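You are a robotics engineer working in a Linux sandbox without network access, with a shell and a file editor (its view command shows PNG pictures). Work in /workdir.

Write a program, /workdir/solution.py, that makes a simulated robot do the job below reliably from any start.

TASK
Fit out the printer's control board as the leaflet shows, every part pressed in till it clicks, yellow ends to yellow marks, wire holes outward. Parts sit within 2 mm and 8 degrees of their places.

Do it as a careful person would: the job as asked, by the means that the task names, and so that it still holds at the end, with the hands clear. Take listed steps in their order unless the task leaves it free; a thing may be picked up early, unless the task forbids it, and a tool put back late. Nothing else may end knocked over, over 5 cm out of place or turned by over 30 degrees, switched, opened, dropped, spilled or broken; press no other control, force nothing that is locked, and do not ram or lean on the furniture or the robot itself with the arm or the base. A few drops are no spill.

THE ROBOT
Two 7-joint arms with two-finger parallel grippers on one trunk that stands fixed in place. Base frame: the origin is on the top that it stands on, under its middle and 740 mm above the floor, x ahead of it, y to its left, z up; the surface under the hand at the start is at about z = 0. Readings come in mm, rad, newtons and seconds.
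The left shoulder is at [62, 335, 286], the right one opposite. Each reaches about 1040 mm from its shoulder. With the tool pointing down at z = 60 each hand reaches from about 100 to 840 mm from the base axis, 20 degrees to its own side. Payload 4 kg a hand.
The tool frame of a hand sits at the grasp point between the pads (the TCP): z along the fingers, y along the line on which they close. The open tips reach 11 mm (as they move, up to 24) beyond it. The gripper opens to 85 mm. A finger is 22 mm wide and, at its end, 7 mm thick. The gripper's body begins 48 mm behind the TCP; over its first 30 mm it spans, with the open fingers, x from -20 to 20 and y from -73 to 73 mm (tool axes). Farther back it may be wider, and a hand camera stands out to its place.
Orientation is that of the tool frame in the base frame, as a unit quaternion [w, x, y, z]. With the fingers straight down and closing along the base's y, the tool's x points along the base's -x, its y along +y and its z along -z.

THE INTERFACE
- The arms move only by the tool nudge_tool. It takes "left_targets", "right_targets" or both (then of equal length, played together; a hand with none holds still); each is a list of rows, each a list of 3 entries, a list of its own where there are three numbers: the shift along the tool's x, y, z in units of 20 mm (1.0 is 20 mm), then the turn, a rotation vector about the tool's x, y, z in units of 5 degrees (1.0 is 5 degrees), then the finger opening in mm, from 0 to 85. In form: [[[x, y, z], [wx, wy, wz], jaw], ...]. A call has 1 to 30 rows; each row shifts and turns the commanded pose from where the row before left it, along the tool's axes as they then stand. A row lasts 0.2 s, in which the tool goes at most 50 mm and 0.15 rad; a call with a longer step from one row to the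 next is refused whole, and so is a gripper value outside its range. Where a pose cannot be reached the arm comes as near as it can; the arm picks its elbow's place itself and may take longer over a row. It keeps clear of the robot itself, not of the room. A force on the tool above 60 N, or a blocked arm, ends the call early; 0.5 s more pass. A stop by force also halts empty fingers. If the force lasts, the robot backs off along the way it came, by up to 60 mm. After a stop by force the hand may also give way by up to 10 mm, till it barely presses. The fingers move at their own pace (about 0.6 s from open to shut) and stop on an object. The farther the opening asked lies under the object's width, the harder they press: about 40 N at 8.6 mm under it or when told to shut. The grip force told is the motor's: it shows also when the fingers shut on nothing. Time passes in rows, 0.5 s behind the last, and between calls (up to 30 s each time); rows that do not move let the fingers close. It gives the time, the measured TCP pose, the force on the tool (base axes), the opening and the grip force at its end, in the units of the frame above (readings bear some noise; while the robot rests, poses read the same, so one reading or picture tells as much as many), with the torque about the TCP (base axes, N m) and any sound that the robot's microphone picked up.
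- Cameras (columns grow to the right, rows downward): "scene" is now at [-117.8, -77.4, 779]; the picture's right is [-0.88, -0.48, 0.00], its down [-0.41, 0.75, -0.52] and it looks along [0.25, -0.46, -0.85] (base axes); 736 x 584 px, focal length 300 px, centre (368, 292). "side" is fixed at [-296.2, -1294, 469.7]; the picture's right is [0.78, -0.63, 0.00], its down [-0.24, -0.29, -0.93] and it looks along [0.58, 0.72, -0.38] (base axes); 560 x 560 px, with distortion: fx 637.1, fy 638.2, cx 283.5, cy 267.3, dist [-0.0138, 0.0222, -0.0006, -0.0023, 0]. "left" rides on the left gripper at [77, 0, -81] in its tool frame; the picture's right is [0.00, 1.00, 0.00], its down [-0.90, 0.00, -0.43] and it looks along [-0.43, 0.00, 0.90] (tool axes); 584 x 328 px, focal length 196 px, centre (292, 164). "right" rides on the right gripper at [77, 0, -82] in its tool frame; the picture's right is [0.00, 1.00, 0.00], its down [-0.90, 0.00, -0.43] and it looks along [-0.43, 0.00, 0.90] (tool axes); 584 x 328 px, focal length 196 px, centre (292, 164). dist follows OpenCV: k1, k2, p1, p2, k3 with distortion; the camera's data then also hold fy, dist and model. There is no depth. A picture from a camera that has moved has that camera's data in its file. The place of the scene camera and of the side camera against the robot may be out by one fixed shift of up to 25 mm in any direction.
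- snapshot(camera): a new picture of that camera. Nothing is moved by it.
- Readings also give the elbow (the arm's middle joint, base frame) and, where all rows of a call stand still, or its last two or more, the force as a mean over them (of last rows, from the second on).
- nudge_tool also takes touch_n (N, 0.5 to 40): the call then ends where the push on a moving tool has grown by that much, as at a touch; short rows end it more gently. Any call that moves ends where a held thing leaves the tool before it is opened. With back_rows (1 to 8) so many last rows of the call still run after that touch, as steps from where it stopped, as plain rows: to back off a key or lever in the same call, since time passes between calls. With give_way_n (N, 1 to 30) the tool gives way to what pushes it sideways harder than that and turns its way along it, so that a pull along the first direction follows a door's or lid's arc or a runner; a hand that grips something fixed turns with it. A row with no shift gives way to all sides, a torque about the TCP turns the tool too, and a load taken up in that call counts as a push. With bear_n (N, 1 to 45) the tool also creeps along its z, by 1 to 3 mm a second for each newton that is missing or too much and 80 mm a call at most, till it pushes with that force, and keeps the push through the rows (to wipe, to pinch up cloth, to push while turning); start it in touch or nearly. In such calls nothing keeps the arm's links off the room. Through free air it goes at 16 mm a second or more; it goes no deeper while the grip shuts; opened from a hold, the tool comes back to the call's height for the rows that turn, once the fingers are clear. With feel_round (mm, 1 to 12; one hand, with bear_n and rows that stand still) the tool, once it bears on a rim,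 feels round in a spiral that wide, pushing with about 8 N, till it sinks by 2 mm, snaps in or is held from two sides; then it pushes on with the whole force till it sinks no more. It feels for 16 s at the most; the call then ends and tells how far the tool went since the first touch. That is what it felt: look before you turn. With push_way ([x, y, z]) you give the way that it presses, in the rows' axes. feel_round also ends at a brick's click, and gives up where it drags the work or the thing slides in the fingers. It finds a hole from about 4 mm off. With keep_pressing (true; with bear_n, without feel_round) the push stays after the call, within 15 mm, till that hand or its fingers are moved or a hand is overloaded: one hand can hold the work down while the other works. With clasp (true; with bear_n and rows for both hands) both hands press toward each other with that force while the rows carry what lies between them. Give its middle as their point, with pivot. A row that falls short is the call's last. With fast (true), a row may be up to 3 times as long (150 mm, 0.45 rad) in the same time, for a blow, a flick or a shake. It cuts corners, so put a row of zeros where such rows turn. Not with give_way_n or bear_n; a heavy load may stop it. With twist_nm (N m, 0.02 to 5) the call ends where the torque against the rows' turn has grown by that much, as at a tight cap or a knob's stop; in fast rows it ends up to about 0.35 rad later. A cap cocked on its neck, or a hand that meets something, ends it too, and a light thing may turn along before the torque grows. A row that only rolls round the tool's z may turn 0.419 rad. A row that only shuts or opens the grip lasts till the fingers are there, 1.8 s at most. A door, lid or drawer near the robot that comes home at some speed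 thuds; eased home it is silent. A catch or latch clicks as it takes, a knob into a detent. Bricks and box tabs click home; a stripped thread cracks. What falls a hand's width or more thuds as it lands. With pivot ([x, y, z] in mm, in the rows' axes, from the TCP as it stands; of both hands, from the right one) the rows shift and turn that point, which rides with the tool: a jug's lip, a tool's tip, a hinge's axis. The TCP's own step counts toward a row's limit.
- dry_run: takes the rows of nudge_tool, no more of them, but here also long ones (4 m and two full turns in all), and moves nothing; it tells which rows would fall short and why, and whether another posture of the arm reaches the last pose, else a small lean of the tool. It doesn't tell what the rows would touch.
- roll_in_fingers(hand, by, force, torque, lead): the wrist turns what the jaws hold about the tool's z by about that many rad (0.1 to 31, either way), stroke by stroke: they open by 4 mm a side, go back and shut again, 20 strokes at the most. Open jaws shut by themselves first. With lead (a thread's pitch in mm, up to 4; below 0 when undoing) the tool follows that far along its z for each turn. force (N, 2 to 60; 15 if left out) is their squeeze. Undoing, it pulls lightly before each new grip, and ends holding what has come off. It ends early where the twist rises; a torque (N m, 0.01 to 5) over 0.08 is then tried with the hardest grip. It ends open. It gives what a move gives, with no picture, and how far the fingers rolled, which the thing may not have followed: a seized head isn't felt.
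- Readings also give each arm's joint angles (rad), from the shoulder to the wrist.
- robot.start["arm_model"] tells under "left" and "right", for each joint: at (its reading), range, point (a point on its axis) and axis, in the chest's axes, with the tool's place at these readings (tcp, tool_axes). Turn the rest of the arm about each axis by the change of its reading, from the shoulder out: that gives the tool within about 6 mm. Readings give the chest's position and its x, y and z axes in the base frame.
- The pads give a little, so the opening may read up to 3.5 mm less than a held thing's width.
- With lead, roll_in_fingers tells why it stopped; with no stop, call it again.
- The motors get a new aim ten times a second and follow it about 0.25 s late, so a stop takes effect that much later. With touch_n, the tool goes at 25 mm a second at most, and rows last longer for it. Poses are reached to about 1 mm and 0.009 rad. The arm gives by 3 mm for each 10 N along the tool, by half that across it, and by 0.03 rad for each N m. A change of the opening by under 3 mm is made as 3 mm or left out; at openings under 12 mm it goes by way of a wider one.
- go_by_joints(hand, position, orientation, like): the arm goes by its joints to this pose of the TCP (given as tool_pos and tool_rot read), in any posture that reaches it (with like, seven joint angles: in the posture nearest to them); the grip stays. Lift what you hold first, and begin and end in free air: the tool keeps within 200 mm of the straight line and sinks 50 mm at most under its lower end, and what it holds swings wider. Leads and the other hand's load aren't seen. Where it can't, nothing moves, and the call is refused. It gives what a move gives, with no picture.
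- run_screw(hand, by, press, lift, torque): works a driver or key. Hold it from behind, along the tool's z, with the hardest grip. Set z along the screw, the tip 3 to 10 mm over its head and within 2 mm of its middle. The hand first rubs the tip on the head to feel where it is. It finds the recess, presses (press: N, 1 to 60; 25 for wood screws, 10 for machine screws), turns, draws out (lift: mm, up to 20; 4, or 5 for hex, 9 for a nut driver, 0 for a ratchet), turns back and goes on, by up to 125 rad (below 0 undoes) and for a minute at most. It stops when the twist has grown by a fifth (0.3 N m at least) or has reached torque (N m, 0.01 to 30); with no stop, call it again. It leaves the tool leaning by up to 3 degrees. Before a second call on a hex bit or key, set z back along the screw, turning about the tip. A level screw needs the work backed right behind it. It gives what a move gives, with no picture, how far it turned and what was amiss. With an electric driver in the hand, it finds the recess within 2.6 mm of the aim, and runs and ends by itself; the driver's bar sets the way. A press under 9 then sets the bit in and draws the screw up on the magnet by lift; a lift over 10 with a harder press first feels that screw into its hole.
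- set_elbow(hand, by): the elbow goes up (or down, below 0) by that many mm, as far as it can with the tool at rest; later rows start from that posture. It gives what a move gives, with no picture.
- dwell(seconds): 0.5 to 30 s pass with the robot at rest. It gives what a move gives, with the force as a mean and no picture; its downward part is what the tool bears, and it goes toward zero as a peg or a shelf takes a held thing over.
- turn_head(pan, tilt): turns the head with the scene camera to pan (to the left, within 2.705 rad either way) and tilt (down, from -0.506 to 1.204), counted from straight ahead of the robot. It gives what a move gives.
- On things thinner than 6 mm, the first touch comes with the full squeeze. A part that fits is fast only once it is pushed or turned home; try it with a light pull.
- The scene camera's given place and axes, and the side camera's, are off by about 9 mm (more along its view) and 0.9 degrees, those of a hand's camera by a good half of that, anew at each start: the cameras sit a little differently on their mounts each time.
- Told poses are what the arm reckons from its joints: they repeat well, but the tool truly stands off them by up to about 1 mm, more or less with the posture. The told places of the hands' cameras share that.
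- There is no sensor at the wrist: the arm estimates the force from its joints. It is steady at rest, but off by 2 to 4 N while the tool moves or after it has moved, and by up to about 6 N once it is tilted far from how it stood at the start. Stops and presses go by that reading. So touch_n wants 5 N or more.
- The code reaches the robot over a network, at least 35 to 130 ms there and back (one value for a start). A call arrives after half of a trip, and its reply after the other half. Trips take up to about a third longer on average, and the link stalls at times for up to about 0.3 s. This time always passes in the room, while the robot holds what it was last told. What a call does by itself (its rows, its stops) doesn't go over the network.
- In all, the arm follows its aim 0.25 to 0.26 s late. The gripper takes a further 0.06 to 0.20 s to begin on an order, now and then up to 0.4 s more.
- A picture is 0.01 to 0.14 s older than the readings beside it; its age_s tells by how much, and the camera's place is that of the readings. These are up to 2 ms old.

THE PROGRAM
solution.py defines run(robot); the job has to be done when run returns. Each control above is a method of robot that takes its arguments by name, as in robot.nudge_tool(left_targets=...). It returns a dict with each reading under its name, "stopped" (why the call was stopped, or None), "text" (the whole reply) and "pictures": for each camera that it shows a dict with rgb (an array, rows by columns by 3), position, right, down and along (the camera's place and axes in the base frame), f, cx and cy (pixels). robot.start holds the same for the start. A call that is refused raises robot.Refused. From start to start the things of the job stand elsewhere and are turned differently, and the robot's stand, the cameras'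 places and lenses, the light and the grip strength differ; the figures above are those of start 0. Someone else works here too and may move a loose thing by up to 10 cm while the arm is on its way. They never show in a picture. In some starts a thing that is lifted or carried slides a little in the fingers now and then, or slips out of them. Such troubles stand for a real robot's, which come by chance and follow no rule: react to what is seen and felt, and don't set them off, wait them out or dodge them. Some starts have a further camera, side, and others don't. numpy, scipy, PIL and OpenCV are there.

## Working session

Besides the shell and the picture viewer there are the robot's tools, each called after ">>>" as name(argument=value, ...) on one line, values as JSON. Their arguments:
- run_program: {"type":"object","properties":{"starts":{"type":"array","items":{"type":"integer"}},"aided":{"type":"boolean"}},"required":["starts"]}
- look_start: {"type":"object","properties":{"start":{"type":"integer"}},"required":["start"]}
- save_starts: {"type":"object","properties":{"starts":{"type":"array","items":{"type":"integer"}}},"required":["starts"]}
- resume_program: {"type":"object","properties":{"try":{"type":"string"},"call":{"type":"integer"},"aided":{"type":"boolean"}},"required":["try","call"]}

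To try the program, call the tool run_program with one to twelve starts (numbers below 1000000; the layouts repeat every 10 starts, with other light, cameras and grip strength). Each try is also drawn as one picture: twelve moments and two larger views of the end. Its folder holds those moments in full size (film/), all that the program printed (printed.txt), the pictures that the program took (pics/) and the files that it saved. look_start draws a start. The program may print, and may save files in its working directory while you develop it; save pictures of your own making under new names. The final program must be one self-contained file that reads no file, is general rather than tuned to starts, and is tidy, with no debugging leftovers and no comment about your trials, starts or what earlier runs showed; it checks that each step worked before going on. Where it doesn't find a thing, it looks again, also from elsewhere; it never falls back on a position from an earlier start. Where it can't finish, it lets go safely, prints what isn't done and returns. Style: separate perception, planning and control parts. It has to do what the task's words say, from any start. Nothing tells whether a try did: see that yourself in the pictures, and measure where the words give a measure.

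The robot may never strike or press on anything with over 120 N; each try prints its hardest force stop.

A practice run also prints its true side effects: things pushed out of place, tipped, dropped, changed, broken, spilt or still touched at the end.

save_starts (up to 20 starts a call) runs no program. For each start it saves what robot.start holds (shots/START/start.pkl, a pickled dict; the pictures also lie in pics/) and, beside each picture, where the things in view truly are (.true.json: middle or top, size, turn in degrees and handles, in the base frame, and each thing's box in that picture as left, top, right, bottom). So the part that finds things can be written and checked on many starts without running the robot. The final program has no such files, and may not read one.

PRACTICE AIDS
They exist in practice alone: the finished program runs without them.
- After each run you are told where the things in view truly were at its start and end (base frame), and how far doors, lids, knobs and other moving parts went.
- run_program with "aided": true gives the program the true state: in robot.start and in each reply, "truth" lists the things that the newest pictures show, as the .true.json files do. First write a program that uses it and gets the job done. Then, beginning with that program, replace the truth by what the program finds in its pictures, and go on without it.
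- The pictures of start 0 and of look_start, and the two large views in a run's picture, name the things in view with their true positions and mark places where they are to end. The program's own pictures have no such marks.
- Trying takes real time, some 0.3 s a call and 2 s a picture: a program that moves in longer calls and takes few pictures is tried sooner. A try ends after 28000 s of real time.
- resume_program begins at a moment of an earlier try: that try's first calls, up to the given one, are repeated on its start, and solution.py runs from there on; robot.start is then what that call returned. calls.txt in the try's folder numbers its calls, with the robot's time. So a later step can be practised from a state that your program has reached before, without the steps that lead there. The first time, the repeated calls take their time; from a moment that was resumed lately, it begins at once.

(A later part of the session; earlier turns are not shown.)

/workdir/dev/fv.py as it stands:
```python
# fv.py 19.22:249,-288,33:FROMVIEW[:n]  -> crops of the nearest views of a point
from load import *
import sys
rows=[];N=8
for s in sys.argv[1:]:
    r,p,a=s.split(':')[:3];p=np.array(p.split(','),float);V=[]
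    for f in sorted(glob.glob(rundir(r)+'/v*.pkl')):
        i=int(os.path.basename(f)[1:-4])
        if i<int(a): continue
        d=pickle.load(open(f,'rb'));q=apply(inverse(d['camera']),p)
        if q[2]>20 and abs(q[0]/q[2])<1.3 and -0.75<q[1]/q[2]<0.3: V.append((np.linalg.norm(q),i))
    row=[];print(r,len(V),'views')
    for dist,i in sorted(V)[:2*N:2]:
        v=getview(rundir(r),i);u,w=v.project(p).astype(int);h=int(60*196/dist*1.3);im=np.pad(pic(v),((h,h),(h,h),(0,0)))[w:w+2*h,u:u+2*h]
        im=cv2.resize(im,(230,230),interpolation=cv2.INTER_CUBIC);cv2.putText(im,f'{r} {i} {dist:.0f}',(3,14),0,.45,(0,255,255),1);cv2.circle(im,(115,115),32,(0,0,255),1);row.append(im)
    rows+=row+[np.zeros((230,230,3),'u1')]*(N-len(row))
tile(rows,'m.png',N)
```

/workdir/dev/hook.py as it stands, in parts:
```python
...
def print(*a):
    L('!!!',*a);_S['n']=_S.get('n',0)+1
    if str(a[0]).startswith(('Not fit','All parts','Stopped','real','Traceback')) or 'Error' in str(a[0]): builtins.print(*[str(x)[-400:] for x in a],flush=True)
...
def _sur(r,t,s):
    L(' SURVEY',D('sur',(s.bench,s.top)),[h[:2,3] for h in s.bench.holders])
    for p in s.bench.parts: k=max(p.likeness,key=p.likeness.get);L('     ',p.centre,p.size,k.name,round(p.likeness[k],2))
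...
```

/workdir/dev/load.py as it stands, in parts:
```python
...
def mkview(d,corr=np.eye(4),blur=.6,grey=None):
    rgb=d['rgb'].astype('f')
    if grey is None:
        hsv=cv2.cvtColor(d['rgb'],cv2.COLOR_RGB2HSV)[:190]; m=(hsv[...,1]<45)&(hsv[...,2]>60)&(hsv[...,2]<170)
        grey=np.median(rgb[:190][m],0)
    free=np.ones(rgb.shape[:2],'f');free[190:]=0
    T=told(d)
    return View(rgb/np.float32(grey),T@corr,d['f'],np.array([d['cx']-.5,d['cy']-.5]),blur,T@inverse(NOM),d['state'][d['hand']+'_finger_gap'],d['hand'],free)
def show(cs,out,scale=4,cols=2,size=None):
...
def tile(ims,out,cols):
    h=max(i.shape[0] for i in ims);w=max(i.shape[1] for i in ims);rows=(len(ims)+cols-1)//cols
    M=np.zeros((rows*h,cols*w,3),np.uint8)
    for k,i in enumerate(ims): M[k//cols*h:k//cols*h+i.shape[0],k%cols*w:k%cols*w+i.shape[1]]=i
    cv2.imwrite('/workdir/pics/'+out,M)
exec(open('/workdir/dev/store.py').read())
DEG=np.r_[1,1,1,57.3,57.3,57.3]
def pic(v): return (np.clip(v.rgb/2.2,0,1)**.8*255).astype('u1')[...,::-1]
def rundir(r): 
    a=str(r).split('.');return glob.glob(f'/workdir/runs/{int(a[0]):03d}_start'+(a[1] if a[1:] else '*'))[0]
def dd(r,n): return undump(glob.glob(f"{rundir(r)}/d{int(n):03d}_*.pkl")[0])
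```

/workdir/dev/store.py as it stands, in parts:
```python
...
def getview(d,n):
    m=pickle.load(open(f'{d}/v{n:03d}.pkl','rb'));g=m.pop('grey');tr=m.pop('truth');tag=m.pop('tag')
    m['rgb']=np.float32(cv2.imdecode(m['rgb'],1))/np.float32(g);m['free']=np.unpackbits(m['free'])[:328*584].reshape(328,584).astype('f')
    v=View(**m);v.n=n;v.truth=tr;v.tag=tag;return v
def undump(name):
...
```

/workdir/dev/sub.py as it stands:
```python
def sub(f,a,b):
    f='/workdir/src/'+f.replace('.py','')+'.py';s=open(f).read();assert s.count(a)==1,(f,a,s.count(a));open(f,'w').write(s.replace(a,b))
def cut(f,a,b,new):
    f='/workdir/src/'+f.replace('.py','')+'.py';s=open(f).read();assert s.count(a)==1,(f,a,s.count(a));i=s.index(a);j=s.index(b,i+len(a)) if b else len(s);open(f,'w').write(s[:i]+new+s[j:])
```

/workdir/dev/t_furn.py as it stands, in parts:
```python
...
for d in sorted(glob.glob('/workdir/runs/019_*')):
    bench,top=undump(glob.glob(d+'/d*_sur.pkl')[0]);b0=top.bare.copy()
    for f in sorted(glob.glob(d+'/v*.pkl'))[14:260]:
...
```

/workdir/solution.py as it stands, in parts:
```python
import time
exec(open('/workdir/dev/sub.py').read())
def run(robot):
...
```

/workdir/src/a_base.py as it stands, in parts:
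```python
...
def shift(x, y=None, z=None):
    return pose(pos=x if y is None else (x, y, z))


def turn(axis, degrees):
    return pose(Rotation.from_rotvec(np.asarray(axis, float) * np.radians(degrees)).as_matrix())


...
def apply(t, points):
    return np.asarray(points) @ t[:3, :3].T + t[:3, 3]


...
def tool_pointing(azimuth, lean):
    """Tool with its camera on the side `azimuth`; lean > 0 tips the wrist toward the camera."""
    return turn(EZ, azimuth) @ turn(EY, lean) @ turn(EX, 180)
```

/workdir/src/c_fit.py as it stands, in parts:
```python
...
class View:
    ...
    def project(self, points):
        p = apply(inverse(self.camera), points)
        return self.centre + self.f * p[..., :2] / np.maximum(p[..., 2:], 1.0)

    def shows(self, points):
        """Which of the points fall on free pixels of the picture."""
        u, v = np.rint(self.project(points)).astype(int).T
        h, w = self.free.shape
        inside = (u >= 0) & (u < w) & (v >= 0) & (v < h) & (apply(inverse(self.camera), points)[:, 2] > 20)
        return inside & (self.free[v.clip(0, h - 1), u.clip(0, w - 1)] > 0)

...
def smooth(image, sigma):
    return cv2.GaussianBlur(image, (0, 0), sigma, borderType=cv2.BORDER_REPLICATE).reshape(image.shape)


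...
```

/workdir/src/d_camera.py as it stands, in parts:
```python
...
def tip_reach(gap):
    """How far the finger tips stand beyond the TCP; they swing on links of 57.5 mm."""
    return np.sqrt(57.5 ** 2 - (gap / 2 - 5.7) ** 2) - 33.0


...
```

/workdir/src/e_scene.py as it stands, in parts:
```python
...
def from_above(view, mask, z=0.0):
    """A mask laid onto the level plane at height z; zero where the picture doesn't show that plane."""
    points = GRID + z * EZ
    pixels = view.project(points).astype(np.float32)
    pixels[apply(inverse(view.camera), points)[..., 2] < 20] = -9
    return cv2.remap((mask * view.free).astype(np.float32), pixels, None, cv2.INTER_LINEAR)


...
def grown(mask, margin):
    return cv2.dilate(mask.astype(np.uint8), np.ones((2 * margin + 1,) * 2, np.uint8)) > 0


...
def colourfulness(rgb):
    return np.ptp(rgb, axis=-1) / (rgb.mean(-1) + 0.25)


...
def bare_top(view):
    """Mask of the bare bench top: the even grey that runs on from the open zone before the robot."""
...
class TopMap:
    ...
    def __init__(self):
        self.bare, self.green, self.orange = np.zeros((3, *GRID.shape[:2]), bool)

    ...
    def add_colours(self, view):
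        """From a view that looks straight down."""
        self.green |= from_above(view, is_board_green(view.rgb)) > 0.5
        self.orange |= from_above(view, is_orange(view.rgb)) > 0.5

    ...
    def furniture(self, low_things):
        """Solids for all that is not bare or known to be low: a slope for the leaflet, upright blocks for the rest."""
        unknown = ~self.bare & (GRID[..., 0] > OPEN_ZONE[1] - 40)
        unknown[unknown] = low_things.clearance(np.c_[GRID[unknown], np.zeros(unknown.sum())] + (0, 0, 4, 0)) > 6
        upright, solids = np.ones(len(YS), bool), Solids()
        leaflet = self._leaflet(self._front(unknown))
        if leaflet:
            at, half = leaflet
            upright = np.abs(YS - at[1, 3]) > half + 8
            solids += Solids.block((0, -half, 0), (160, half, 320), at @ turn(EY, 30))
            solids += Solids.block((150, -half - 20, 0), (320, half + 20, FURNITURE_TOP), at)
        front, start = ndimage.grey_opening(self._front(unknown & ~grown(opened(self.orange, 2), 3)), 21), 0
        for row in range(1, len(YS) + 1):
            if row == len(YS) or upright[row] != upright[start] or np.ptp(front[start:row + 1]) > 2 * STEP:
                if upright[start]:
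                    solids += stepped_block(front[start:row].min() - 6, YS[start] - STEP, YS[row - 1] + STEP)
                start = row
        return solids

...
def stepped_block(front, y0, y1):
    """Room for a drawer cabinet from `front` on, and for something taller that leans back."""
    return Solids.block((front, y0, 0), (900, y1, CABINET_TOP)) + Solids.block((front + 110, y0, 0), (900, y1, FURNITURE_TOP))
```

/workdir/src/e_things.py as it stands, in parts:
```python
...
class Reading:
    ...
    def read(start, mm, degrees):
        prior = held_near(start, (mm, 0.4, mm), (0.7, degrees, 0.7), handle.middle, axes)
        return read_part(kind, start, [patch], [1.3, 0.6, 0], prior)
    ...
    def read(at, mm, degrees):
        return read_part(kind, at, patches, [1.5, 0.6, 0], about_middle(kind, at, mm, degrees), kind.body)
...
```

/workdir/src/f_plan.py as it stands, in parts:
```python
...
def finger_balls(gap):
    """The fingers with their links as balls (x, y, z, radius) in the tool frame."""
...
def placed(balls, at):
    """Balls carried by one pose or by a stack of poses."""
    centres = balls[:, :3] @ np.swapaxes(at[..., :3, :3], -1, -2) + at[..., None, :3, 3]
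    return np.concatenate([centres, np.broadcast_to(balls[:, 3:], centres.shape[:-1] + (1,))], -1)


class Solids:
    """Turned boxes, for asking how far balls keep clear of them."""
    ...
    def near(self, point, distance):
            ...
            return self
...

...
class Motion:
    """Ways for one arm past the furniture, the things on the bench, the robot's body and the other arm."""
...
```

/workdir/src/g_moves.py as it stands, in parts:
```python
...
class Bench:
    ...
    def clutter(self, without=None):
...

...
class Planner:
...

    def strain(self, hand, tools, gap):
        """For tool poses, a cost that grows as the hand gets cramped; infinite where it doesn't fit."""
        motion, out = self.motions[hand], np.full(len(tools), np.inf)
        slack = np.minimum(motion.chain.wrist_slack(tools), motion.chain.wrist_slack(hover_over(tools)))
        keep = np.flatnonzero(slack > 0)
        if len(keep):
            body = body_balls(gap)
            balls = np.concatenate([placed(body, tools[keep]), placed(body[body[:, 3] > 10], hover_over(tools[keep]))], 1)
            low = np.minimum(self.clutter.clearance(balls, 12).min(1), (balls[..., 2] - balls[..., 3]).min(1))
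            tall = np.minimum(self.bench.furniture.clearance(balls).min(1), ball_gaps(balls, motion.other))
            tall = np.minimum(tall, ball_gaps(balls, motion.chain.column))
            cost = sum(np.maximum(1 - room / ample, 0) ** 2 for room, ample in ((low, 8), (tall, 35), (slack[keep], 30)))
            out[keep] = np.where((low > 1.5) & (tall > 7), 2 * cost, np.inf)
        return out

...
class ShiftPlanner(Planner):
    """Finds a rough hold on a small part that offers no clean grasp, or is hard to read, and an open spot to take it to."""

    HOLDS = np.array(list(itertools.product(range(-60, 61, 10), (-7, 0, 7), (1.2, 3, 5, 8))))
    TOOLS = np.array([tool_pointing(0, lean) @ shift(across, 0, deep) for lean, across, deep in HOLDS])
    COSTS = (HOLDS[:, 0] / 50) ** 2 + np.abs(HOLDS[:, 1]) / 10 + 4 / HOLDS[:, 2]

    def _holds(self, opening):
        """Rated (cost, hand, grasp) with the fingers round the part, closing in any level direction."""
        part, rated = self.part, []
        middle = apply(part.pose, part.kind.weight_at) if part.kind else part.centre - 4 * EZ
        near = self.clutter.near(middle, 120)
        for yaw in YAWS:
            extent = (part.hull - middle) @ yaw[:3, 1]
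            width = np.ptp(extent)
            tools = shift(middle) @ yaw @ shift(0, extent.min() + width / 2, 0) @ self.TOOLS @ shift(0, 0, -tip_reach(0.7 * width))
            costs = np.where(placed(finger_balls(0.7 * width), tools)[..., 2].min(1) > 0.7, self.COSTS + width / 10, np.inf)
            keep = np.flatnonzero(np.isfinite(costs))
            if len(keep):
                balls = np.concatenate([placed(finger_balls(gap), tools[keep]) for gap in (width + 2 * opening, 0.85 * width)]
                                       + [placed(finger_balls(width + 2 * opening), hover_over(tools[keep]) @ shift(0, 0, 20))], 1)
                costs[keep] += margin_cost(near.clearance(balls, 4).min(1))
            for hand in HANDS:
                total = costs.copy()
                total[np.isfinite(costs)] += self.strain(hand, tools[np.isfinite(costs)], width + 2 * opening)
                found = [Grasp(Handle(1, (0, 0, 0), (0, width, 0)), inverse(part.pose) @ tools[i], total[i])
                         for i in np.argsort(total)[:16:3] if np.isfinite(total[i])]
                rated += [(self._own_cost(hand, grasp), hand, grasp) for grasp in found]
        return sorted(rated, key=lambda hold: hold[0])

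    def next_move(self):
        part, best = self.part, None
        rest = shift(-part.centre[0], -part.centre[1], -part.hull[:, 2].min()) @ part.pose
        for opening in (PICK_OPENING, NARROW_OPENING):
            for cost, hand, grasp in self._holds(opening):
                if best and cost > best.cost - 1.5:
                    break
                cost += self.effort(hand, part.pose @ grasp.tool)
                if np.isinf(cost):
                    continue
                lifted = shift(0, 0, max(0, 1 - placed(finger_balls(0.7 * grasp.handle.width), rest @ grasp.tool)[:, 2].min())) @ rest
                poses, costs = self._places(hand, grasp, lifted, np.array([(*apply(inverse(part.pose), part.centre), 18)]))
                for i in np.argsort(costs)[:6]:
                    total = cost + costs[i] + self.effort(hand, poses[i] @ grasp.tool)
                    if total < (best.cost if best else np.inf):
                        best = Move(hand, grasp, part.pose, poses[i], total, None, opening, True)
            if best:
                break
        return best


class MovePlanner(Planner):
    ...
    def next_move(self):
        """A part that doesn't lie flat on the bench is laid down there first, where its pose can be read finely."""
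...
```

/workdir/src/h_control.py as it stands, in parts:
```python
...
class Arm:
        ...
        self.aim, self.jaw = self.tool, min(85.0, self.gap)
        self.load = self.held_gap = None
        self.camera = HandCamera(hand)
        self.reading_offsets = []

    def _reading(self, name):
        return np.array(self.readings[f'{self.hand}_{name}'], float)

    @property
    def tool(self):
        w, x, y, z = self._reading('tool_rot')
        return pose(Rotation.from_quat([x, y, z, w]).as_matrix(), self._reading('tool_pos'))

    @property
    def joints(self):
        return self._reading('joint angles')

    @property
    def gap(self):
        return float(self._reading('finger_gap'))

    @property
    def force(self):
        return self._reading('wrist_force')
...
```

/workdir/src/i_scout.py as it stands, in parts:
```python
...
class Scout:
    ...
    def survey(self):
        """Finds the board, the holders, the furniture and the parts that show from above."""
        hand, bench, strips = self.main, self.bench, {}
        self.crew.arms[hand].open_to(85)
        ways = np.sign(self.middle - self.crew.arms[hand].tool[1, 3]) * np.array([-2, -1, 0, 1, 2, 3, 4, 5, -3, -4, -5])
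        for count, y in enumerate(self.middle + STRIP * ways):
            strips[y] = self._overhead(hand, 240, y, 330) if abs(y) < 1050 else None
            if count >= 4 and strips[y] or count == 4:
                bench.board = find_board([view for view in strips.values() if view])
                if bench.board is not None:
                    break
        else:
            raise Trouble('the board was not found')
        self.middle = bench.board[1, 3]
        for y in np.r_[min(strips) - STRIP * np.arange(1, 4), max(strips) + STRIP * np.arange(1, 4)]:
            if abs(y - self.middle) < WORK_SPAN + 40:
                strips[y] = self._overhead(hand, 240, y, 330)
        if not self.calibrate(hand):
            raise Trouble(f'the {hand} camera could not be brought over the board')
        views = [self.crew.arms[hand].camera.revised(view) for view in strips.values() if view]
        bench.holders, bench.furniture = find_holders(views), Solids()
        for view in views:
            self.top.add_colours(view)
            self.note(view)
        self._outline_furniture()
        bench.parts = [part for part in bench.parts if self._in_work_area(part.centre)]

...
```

View /workdir/pics/m.png

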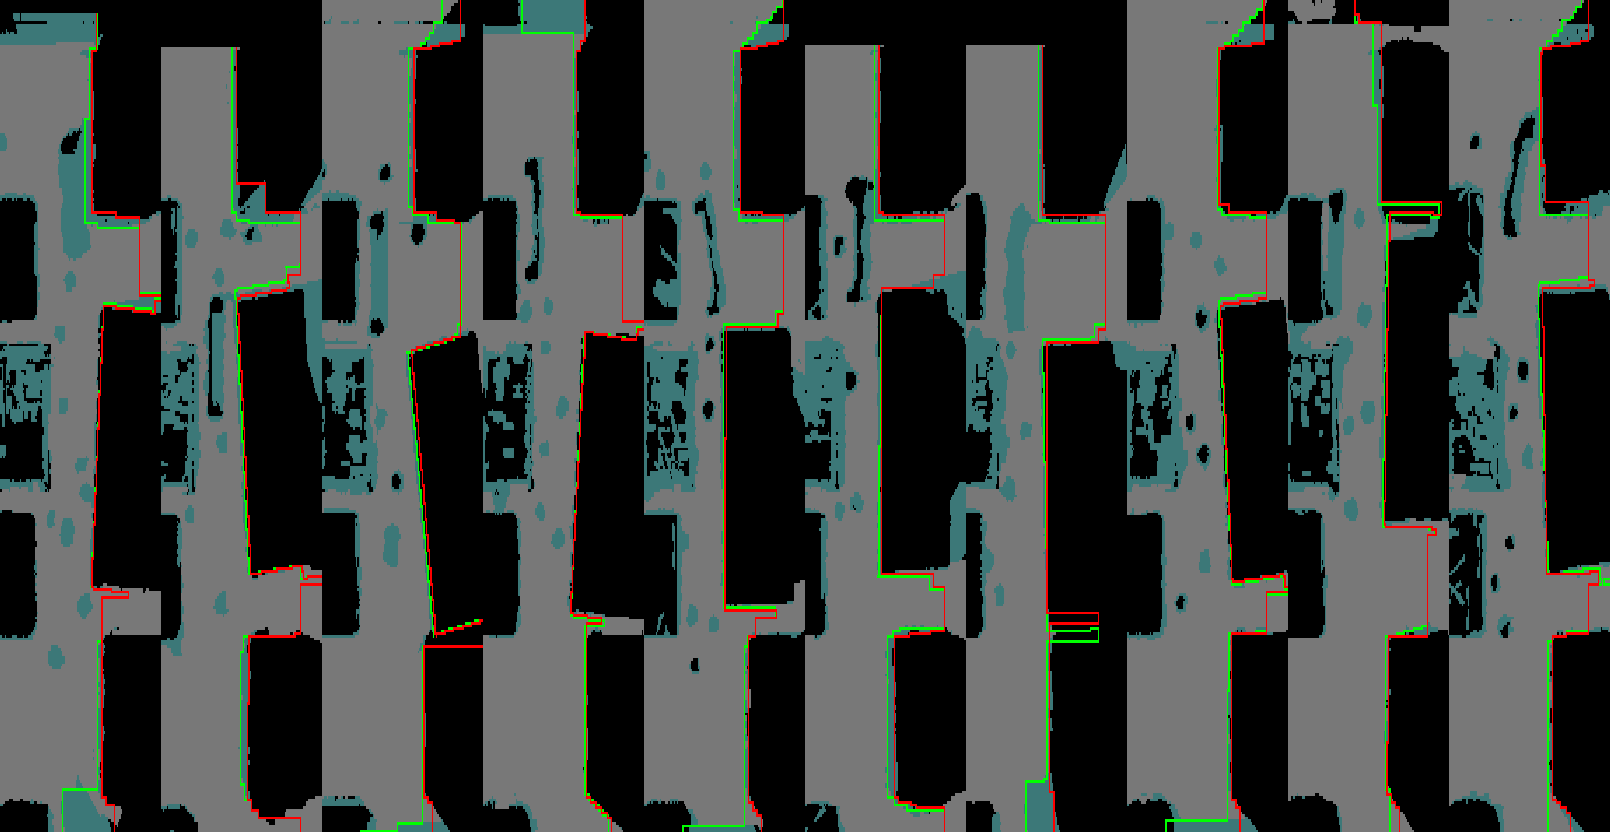

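```bash
cd /workdir; grep -h "MOVE\|!!!" runs/019_start21/log.txt | sed -e 's/  */ /g' -e 's/\[ /[/g' -e 's/ pad.*//' | cut -c1-150 | head -60
```

```text
 MOVE d005_plan X stepper driver [217.9 -186. 7.4] left h0 tilt 60>40 cost 5.8 [3.3 4. ] SEAT 2.2s
!!! X: the stepper driver did not click in
 MOVE none d015_plan stepper driver [430.4 -814.2 10.9] 1.5s
 MOVE none d018_plan stepper driver [430.4 -814.2 10.9] 1.7s
 MOVE rough none d019_shift stepper driver [430.4 -814.2 10.9] 0.9s
 MOVE d020_plan HOT END narrow terminal block [365.3 -820.5 6. ] right h0 tilt 34>34 cost 7.7 [3.3 3.7] [68. -473.] 1.3s
 MOVE none d025_plan stepper driver [430.4 -814.2 10.9] 1.7s
 MOVE none d026_plan stepper driver [430.4 -814.2 10.9] 1.5s
 MOVE rough none d027_shift stepper driver [430.4 -814.2 10.9] 1.0s
 MOVE d028_plan 10A 10 A fuse [342.3 -751. 2.4] right h0 tilt 5>5 cost 11.2 [2.2 2.1] [46.3 -689.7] 1.4s
 MOVE none d033_plan stepper driver [430.4 -814.2 10.9] 1.3s
 MOVE none d034_plan stepper driver [430.4 -814.2 10.9] 1.6s
 MOVE rough none d035_shift stepper driver [430.4 -814.2 10.9] 0.9s
!!! X: no grasp was found for the stepper driver
 MOVE d038_plan X stepper driver [19. -625. 10.8] right h2 tilt 28>52 cost 8.7 [4. 2.2] [72.8 -762.7] 1.5s
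 MOVE d043_plan X stepper driver [69.1 -764.7 7.3] right h0 tilt 64>36 cost 3.1 [3. 4.] SEAT 0.1s
 MOVE d048_plan Y stepper driver [55. -90.6 7.1] left h0 tilt 8>8 cost 11.3 [2.3 2.7] [40.5 -215.5] 1.5s
 MOVE d053_plan Y stepper driver [43.8 -212.1 7.3] left h0 tilt 68>32 cost 4.9 [2.3 2.3] SEAT 0.7s
 MOVE none d059_plan stepper driver [430.4 -814.1 10.9] 2.0s
 MOVE none d060_plan stepper driver [430.4 -814.1 10.9] 1.8s
 MOVE rough none d061_shift stepper driver [430.4 -814.1 10.9] 1.0s
!!! Z1: no grasp was found for the stepper driver
 MOVE d063_plan Z1 stepper driver [218.5 -182.7 7.4] left h0 tilt 64>36 cost 7.1 [1.9 1.9] SEAT 1.1s
 MOVE none d068_plan stepper driver [430.5 -814.3 10.9] 1.4s
 MOVE none d069_plan stepper driver [430.5 -814.3 10.9] 1.5s
 MOVE rough none d070_shift stepper driver [430.5 -814.3 10.9] 0.8s
!!! Z2: no grasp was found for the stepper driver
 MOVE none d073_plan stepper driver [430.2 -814.3 10.9] 1.6s
 MOVE none d074_plan stepper driver [430.2 -814.3 10.9] 1.5s
 MOVE rough none d075_shift stepper driver [430.2 -814.3 10.9] 0.9s
!!! Z2: no grasp was found for the stepper driver
 MOVE none d079_plan stepper driver [430.4 -814.3 10.9] 1.6s
 MOVE none d080_plan stepper driver [430.4 -814.3 10.9] 1.8s
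 MOVE rough none d081_shift stepper driver [430.4 -814.3 10.9] 1.1s
!!! Z2: no grasp was found for the stepper driver
 MOVE none d084_plan stepper driver [430.5 -814.1 10.9] 1.6s
 MOVE none d085_plan stepper driver [430.5 -814.1 10.9] 1.6s
 MOVE rough none d086_shift stepper driver [430.5 -814.1 10.9] 0.9s
!!! Z2: no grasp was found for the stepper driver
 MOVE none d089_plan stepper driver [430.8 -814.3 11. ] 1.4s
 MOVE none d090_plan stepper driver [430.8 -814.3 11. ] 1.3s
 MOVE rough none d091_shift stepper driver [430.8 -814.3 11. ] 0.9s
!!! Z2: no grasp was found for the stepper driver
 MOVE none d093_plan stepper driver [430.9 -814.4 11. ] 1.4s
 MOVE none d094_plan stepper driver [430.9 -814.4 11. ] 1.4s
 MOVE rough none d095_shift stepper driver [430.9 -814.4 11. ] 0.9s
!!! Z2: no grasp was found for the stepper driver
 MOVE d097_plan E extruder driver [345.7 -245.9 7. ] right h0 tilt 64>36 cost 7.3 [2.4 4. ] [356. -428.] 3.0s
 MOVE d102_plan E extruder driver [356.5 -428.9 11. ] right h1 tilt 0>0 cost 0.7 [4. 4.] SEAT 0.3s
 MOVE d110_plan 10A 10 A fuse [44.4 -692.4 2.3] right h0 tilt 55>32 cost 4.9 [1.6 1.9] SEAT 0.4s
 MOVE d114_plan 15A 15 A fuse [256.1 -382.3 2.3] right h0 tilt 39>48 cost 5.9 [1.5 1.9] SEAT 0.7s
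 MOVE d119_plan 20A 20 A fuse [261.4 -810. 2.4] right h0 tilt 47>40 cost 4.7 [2. 2.7] SEAT 0.6s
 MOVE d127_plan RELAY relay [349.3 -495.8 7.7] left h0 tilt 34>56 cost 3.6 [2.6 2.2] SEAT 0.1s
!!! RELAY: the relay did not click in
 MOVE d134_plan RELAY relay [349.2 -496.5 7.8] left h0 tilt 38>52 cost 3.7 [2.6 2.2] SEAT 0.1s
!!! RELAY: the relay did not click in
 MOVE rough d142_shift relay [346.8 -491.9 7.7] right tilt 0 w 19.9 cost 3.5 [327.5 -454.2] 0.8s TRUE plug-in relay d[0.2 -0.1 0.3] yaw132.0 tilt90
 MOVE d144_plan RELAY relay [331.7 -452.3 7.7] right h0 tilt 2>2 cost 5.9 [4. 4.] [48.3 -641.5] 2.0s
 MOVE d148_plan RELAY relay [44.7 -643.4 7.8] right h0 tilt 54>36 cost 1.9 [3.8 2.3] SEAT 0.1s
 MOVE d155_plan RADIO radio module [45.9 -568.7 7.8] right h1 tilt 12>12 cost 1.8 [4. 4.] SEAT 0.4s
```

```bash
cd /workdir/dev; cat > /tmp/g.py <<'E'
import sys;sys.path.insert(0,'/workdir/dev')
from load import *
d=rundir('19.21');bench,top=undump(glob.glob(d+'/d*_sur.pkl')[0]);p=np.array([430,-814,10.]);ims=[];V=[]
for f in sorted(glob.glob(d+'/v*.pkl'))[:140]:
    v=getview(d,int(f[-7:-4]))
    if v.shows(p[None])[0] and v.tag.startswith(('_views','_over')): V.append(v)
print([(v.n,int(np.linalg.norm(v.camera[:3,3]-p))) for v in V])
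for at,h in bench.furniture.near(p,120).items: print(at[:3,3]-h,at[:3,3]+h)
for v in [V[0]]+sorted(V,key=lambda v:np.linalg.norm(v.camera[:3,3]-p))[:15:3]:
    im=cv2.resize(pic(v),None,fx=1.3,fy=1.3).copy()
    for x in range(380,560,20):
        for y in range(-920,-780,20):
            u=(v.project(np.array([x,y,0.]))*1.3).astype(int);cv2.circle(im,tuple(u.tolist()),2,(0,0,255) if x==420 or y==-840 else (0,255,255),-1)
    cv2.putText(im,str(v.n),(3,14),0,.5,(0,255,255),1);ims.append(im)
tile(ims,'m.png',2)
E
python3 /tmp/g.py
```

```text
[(1, 392), (6, 380), (18, 452), (21, 489), (29, 213), (30, 247), (31, 191), (32, 230), (33, 230), (35, 205), (38, 243), (48, 490), (75, 216), (76, 179), (77, 226), (86, 214), (87, 248), (88, 192), (89, 231), (90, 191), (91, 191), (92, 247), (93, 211), (94, 217), (95, 192), (96, 217), (97, 178), (98, 248), (99, 231), (100, 192), (101, 192), (102, 231), (103, 191), (104, 247), (105, 212), (106, 218), (107, 192), (108, 216), (109, 179), (110, 247), (111, 230), (112, 192), (113, 192), (114, 231), (115, 192)]
[ 472.78 -745.38  -61.44] [ 632.78 -301.38  258.56]
[ 553.15 -773.06    0.  ] [ 723.15 -289.06  280.  ]
[  378. -1104.     0.] [ 900. -844.  190.]
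[  488. -1104.     0.] [ 900. -844.  280.]
[ 390. -848.    0.] [ 900. -832.  190.]
[ 500. -848.    0.] [ 900. -832.  280.]
[ 426. -836.    0.] [ 900. -828.  190.]
[ 536. -836.    0.] [ 900. -828.  280.]
```

View /workdir/pics/m.png

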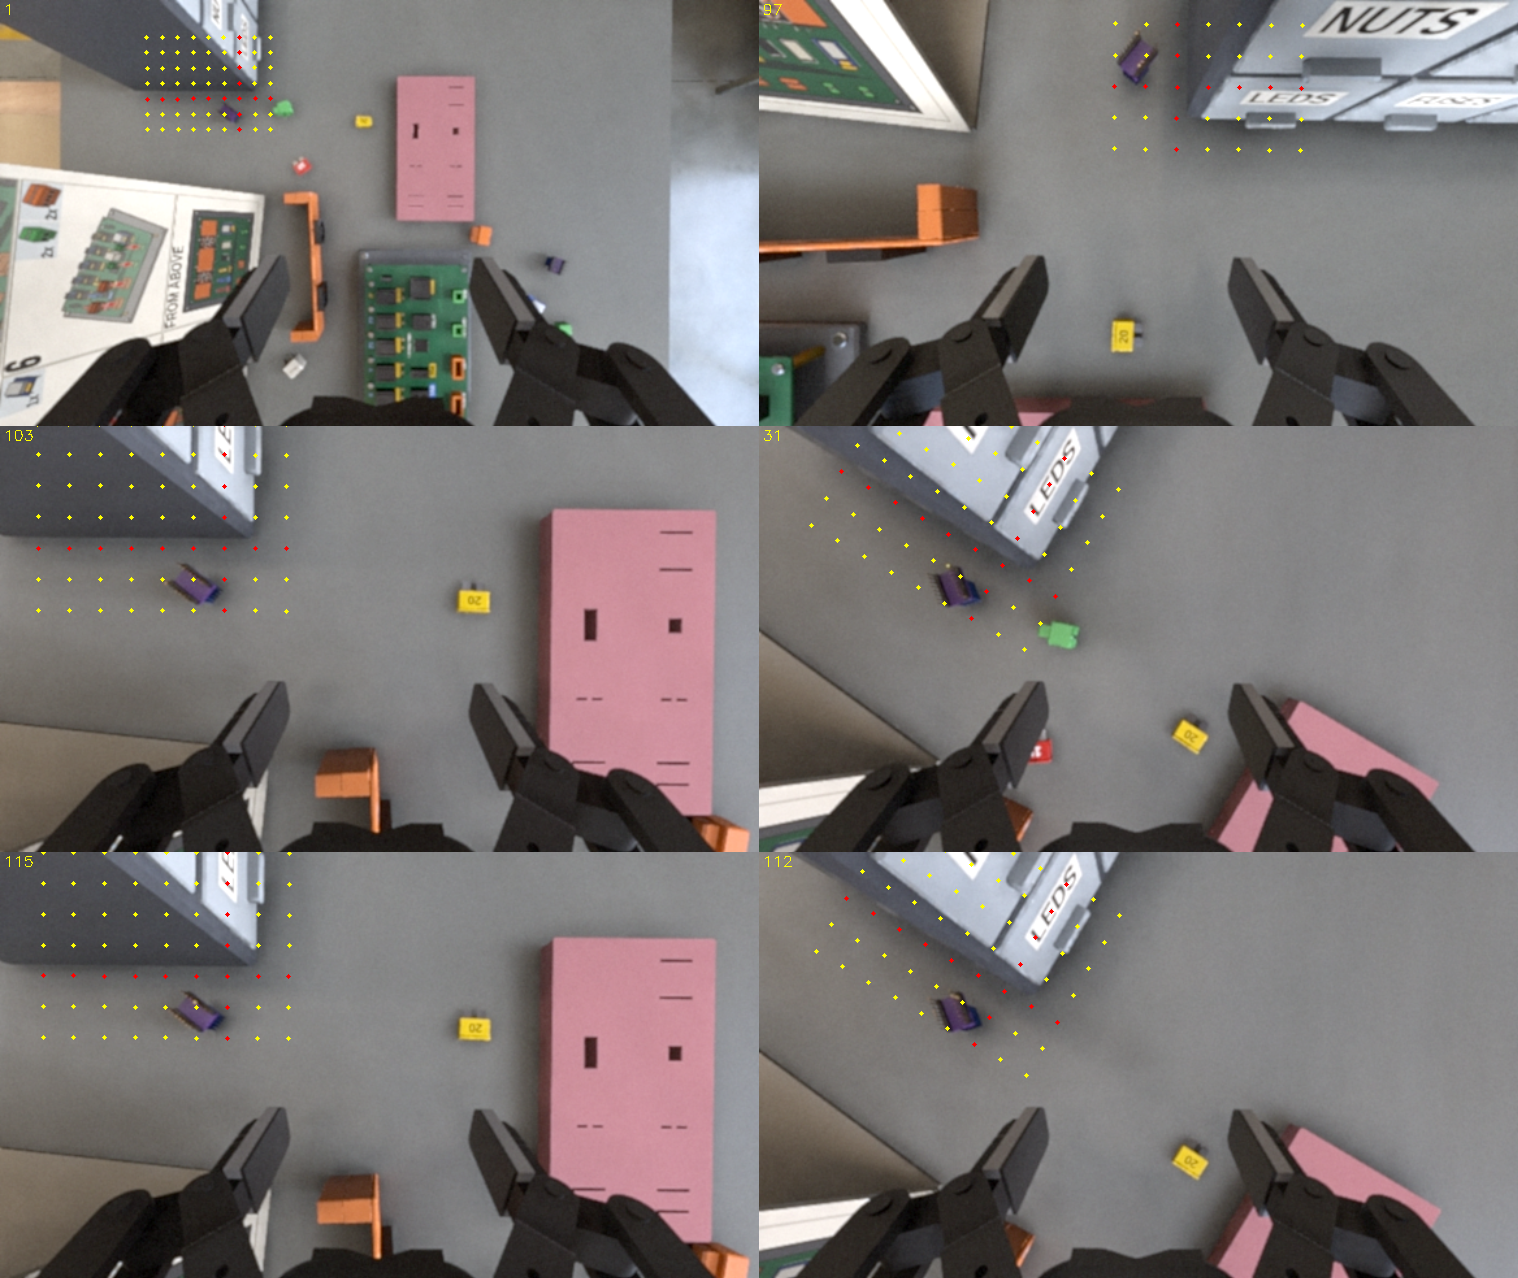

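```bash
cd /workdir; python3 - <<'E'
exec(open('/workdir/dev/sub.py').read())
cut('g_moves','    HOLDS = np.array(','            keep = np.flatnonzero(np.isfinite(costs))','''    HOLDS = np.array(list(itertools.product(range(-70, 71, 10), (-12, 0, 12), (-10, -5, 0, 5, 10), (1.5, 4, 8))))
    TOOLS = np.array([tool_pointing(0, lean) @ turn(EX, roll) @ shift(across, 0, deep) for lean, roll, across, deep in HOLDS])
    COSTS = (HOLDS[:, 0] / 50) ** 2 + np.abs(HOLDS[:, 1]) / 8 + np.abs(HOLDS[:, 2]) / 20

    def _holds(self, opening):
        """Rated (cost, hand, grasp) with the fingers round the part, closing in any level direction."""
        part, rated, bulk = self.part, [], self.part.bulk
        middle = bulk.mean(0)
        near = self.clutter.near(middle, 120)
        for yaw in YAWS:
            extent = (part.hull - middle) @ yaw[:3, 1]
            width = np.ptp(extent)
            tools = shift(middle) @ yaw @ shift(0, extent.min() + width / 2, 0) @ self.TOOLS @ shift(0, 0, -tip_reach(0.7 * width))
            tips = np.vstack([finger_balls(0.7 * width), finger_balls(width + 2 * opening)])
            tools[:, 2, 3] += np.maximum(0.8 - placed(tips, tools)[..., 2].min(1), 0)
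            between = (bulk - tools[:, None, :3, 3]) @ tools[:, :3, :3]
            covered = ((np.abs(between[..., 0]) < PAD_WIDTH / 2) & (between[..., 2] < tip_reach(0.7 * width))).mean(1)
            costs = np.where(covered > 0.13, self.COSTS + width / 10 + 4 * (1 - covered) ** 2, np.inf)
''')
sub('g_moves','''    @property
    def centre(self):''','''    @property
    def bulk(self):
        """Points spread through the part's body; of an unread part through its lowest layer."""
        low, high = self.kind.body.outline[[0, -1]] if self.kind else (np.r_[-self.size / 2.5, -9], np.r_[self.size / 2.5, -3])
        return apply(self.pose, low + (high - low) * np.array(list(itertools.product(np.arange(0.1, 1, 0.2), repeat=3))))

    @property
    def centre(self):''')
E
cd dev; cat > t_shift.py <<'E'
from load import *
import sys
def go(bench,motions,hc,part,tag):
    t=time.time();m=ShiftPlanner(bench,motions,hc,part).next_move();t=time.time()-t
    tool=m and m.start@m.grasp.tool
    print(tag,part.name,part.centre.round(),m and (m.hand,round(m.cost,1),'z',tool[:3,2],'y',tool[:3,1],round(m.grasp.handle.width,1),m.opening),f'{t:.1f}s')
if sys.argv[1]=='wall':
  for side in (-828,-834,-838,-843):
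    bench,motions,hc,part,m=dd('19.21',35)
    I=[(at,h) for at,h in bench.furniture.items if not -850<at[1,3]<-820]
    bench.furniture=Solids(I)+stepped_block(386,-860,side)
    for m in motions.values(): m.furniture=bench.furniture+Motion.BEHIND
    go(bench,motions,hc,part,side)
else:
  for f in sorted(glob.glob(f'/workdir/runs/{sys.argv[1]}*/d*_shift.pkl')):
    bench,motions,hc,part,m=undump(f);go(bench,motions,hc,part,f[18:30]+str(m and round(m.cost,1)))
E
python3 t_shift.py wall; python3 t_shift.py 019 | grep -v "start21/d0" | sed 's/array//g; s/np.float64//g'
```

```text
-828 stepper driver [ 430. -814.   11.] None 7.9s
-834 stepper driver [ 430. -814.   11.] None 8.2s
-838 stepper driver [ 430. -814.   11.] ('right', np.float64(9.4), 'z', array([ 0.68, -0.38, -0.63]), 'y', array([-0.58, -0.8 , -0.13]), np.float64(17.4), 6.0) 4.3s
-843 stepper driver [ 430. -814.   11.] ('right', np.float64(7.5), 'z', array([ 0.29, -0.27, -0.92]), 'y', array([0.93, 0.32, 0.2 ]), np.float64(24.3), 6.0) 4.3s
start20/d1184.5 radio module [  50. -506.    8.] ('right', (3.9), 'z', ([-0.35,  0.35, -0.87]), 'y', ([0.71, 0.71, 0.  ]), (28.4), 6.0) 4.3s
start21/d1423.5 relay [ 347. -492.    8.] ('right', (2.7), 'z', ([ 0.,  0., -1.]), 'y', ([0.71, 0.71, 0.  ]), (19.9), 6.0) 6.3s
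start22/d1536.2 wide terminal block [ 449. -562.    7.] ('right', (4.5), 'z', ([ 0.13, -0.48, -0.87]), 'y', ([0.97, 0.26, 0.  ]), (28.9), 6.0) 5.6s
start24/d0275.4 stepper driver [ 316. -261.   15.] ('right', (5.4), 'z', ([-0.17, -0.04, -0.98]), 'y', ([-0.26,  0.97,  0.  ]), (26.6), 6.0) 2.8s
start26/d0955.4 relay [ 279. -490.    8.] ('right', (3.5), 'z', ([-0.5 ,  0.  , -0.87]), 'y', ([0., 1., 0.]), (23.2), 6.0) 4.4s
start27/d0424.3 stepper driver [ 326. -115.   11.] ('right', (3.9), 'z', ([-0.5 ,  0.  , -0.87]), 'y', ([0., 1., 0.]), (24.7), 6.0) 3.4s
start27/d1144.7 relay [93. 45.  8.] ('right', (3.6), 'z', ([-0.13, -0.48, -0.87]), 'y', ([ 0.97, -0.26,  0.  ]), (23.1), 6.0) 7.8s
start28/d0534.0 stepper driver [ 207. -311.   11.] ('left', (3.2), 'z', ([-0., -0., -1.]), 'y', ([-0.97, -0.26,  0.  ]), (16.7), 6.0) 2.8s
start29/d0345.4 stepper driver [ 329. -256.   11.] ('right', (4.5), 'z', ([ 0., -0., -1.]), 'y', ([-0., -1.,  0.]), (22.6), 6.0) 3.2s
start29/d0943.7 stepper driver [ 355. -332.    7.] ('right', (3.0), 'z', ([-0.,  0., -1.]), 'y', ([-0.87,  0.5 ,  0.  ]), (20.2), 6.0) 6.7s
start29/d115None 20 A fuse [  44. -253.    2.] ('right', (7.0), 'z', ([-0.17, -0.62, -0.77]), 'y', ([ 0.97, -0.26,  0.  ]), (24.8), 6.0) 2.2s
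start29/d119None 20 A fuse [  44. -254.    2.] ('right', (7.0), 'z', ([-0.17, -0.62, -0.77]), 'y', ([ 0.97, -0.26,  0.  ]), (24.8), 6.0) 2.3s
start29/d123None 20 A fuse [  45. -253.    2.] ('right', (6.9), 'z', ([-0.17, -0.62, -0.77]), 'y', ([ 0.97, -0.26,  0.  ]), (24.8), 6.0) 1.9s
start29/d127None 20 A fuse [  44. -254.    2.] ('right', (6.9), 'z', ([-0.17, -0.62, -0.77]), 'y', ([ 0.97, -0.26,  0.  ]), (24.8), 6.0) 2.0s
start29/d131None 20 A fuse [  44. -254.    3.] ('right', (6.9), 'z', ([-0.17, -0.62, -0.77]), 'y', ([ 0.97, -0.26,  0.  ]), (24.8), 6.0) 2.0s
start29/d135None 20 A fuse [  44. -253.    2.] ('right', (7.0), 'z', ([-0.17, -0.62, -0.77]), 'y', ([ 0.97, -0.26,  0.  ]), (24.8), 6.0) 1.9s
start29/d1835.0 narrow terminal block [422. 230.   6.] ('right', (3.3), 'z', ([ 0.48,  0.13, -0.87]), 'y', ([-0.26,  0.97,  0.  ]), (22.2), 6.0) 5.9s
```

```bash
cd /workdir/dev; cat > /tmp/g.py <<'E'
import sys;sys.path.insert(0,'/workdir/dev')
from load import *
d=rundir('19.21');bench,top=undump(glob.glob(d+'/d*_sur.pkl')[0])
sl=np.s_[np.abs(YS+880).argmin():np.abs(YS+800).argmin(),np.abs(XS-384).argmin():np.abs(XS-490).argmin()]
N=0;M=0
for f in sorted(glob.glob(d+'/v*.pkl'))[14:60]:
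    v=getview(d,int(f[-7:-4]))
    if v.tag.startswith(('_views<_any','_overhead')):
        b=bare_top(v);a=from_above(v,b)[sl]>.9;N=N+a;soft=smooth(v.rgb,1.5);M=M+(from_above(v,b&(colourfulness(soft)<0.09))[sl]>.9)
        if a[:6,6:].any(): print(v.n,[from_above(v,v.rgb[...,c])[sl][:6,6:][a[:6,6:]].mean() for c in range(3)],[from_above(v,v.rgb[...,c])[sl][9:11,16:].mean() for c in range(3)])
print(XS[sl[1]])
for y,r,m,s in zip(YS[sl[0]],N,M,top.bare[sl]): print(y,''.join(str(min(9,k)) for k in r),''.join(str(min(9,k)) for k in m),''.join('#.'[int(k)] for k in s))
E
python3 /tmp/g.py | sed 's/np.float32//g'
```

```text
[384. 388. 392. 396. 400. 404. 408. 412. 416. 420. 424. 428. 432. 436. 440. 444. 448. 452. 456. 460. 464. 468. 472. 476. 480. 484.]
-880.0 74231000000000000000000000 74231000000000000000000000 ##########################
-876.0 76431000000000000000000000 76431000000000000000000000 ##########################
-872.0 97421000000000000000000000 97420000000000000000000000 ##########################
-868.0 98420000000000000000000000 98420000000000000000000000 ##########################
-864.0 98510000000000000000000000 98510000000000000000000000 ##########################
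-860.0 98520000000000000000000000 98520000000000000000000000 ##########################
-856.0 99620000000000000000000000 99620000000000000000000000 ##########################
-852.0 99950000000000000000000000 99950000000000000000000000 .#########################
-848.0 99981000000000000000000000 99981000000000000000000000 .#########################
-844.0 99999210111010010001000000 99999210111010010001000000 ...#######################
-840.0 99999866663322233201111200 99999866663322233201111200 ....######################
-836.0 99999976763112235543333445 99999976763112235543333445 ....######################
-832.0 99999765776433344434445456 99999765776433344434445456 ......####..##############
-828.0 99999999998744324455666665 69999999998744323345666665 ............######.....#..
-824.0 88999999994421011234566665 47999999994421011223455665 #..........#######........
-820.0 56999999830000011243455666 56999999830000011232344666 ###......##########.......
-816.0 39999999410000000143456666 39999999410000000131355665 ##...###############......
-812.0 99999997400000000013467666 99999997400000000003367666 #.....###############.....
-808.0 99999997500000000124776666 99999997500000000123776666 .......##############.....
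-804.0 99999999820101213367766666 99999999820101213367766666 .......##############.....
```

```bash
cd /workdir; python3 - <<'E'
exec(open('/workdir/dev/sub.py').read())
cut('e_scene','''        self.bare, self.green, self.orange = np.zeros''','''        self.green |=''','''        self.surveyed, self.green, self.orange = np.zeros((3, *GRID.shape[:2]), bool)
        self.times_bare = np.zeros(GRID.shape[:2], int)

    @property
    def bare(self):
        return self.times_bare > 0

    def add(self, view, bare):
        self.times_bare += from_above(view, bare) > 0.9

    def add_survey(self, view):
        """From a view that looks straight down. Other views only sharpen the furniture's edges."""
        self.surveyed |= from_above(view, bare_top(view)) > 0.9
''')
sub('e_scene','''        unknown = ~self.bare & (GRID[..., 0] > OPEN_ZONE[1] - 40)
''','''        unknown = ~self.surveyed & ~(grown(self.surveyed, 4) & (self.times_bare > 1)) & (GRID[..., 0] > OPEN_ZONE[1] - 40)
''')
sub('e_scene','front[start:row].min() - 6, YS[start] - STEP, YS[row - 1] + STEP)','front[start:row].min() - 8, YS[start] - STEP / 2, YS[row - 1] + STEP / 2)')
sub('i_scout','self.top.add_colours(view)','self.top.add_survey(view)')
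sub('g_moves','''    def strain(self, hand, tools, gap):
''','''    def strain(self, hand, tools, gap, least=7.0):
''')
sub('g_moves','(low > 1.5) & (tall > 7)','(low > 1.5) & (tall > least)')
sub('g_moves','''    def _holds(self, opening):''','''    def _holds(self, opening, least):''')
sub('g_moves','tools[np.isfinite(costs)], width + 2 * opening)','tools[np.isfinite(costs)], width + 2 * opening, least)')
sub('g_moves','''        for opening in (PICK_OPENING, NARROW_OPENING):
            for cost, hand, grasp in self._holds(opening):''','''        for opening, least in ((PICK_OPENING, 7), (NARROW_OPENING, 7), (NARROW_OPENING, 1)):
            for cost, hand, grasp in self._holds(opening, least):''')
E
cd dev; python3 t_shift.py wall | sed 's/array//g; s/np.float64//g'; python3 fv.py 19.22:249,-288,33:165 19.24:384,-160,7:300 19.25:295,-862,8:104 19.25:-74,-344,6:276 19.27:450,-103,8:60 19.29:61,-268,8:60
```

```text
-828 stepper driver [ 430. -814.   11.] None 12.8s
-834 stepper driver [ 430. -814.   11.] ('right', (7.5), 'z', ([ 0.75, -0.43, -0.5 ]), 'y', ([-0.5 , -0.87,  0.  ]), (18.0), 2.5) 11.9s
-838 stepper driver [ 430. -814.   11.] ('right', (9.4), 'z', ([ 0.68, -0.38, -0.63]), 'y', ([-0.58, -0.8 , -0.13]), (17.4), 6.0) 4.1s
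-843 stepper driver [ 430. -814.   11.] ('right', (7.5), 'z', ([ 0.29, -0.27, -0.92]), 'y', ([0.93, 0.32, 0.2 ]), (24.3), 6.0) 4.4s
19.22 123 views
19.24 57 views
19.25 34 views
19.25 51 views
19.27 80 views
19.29 165 views
```

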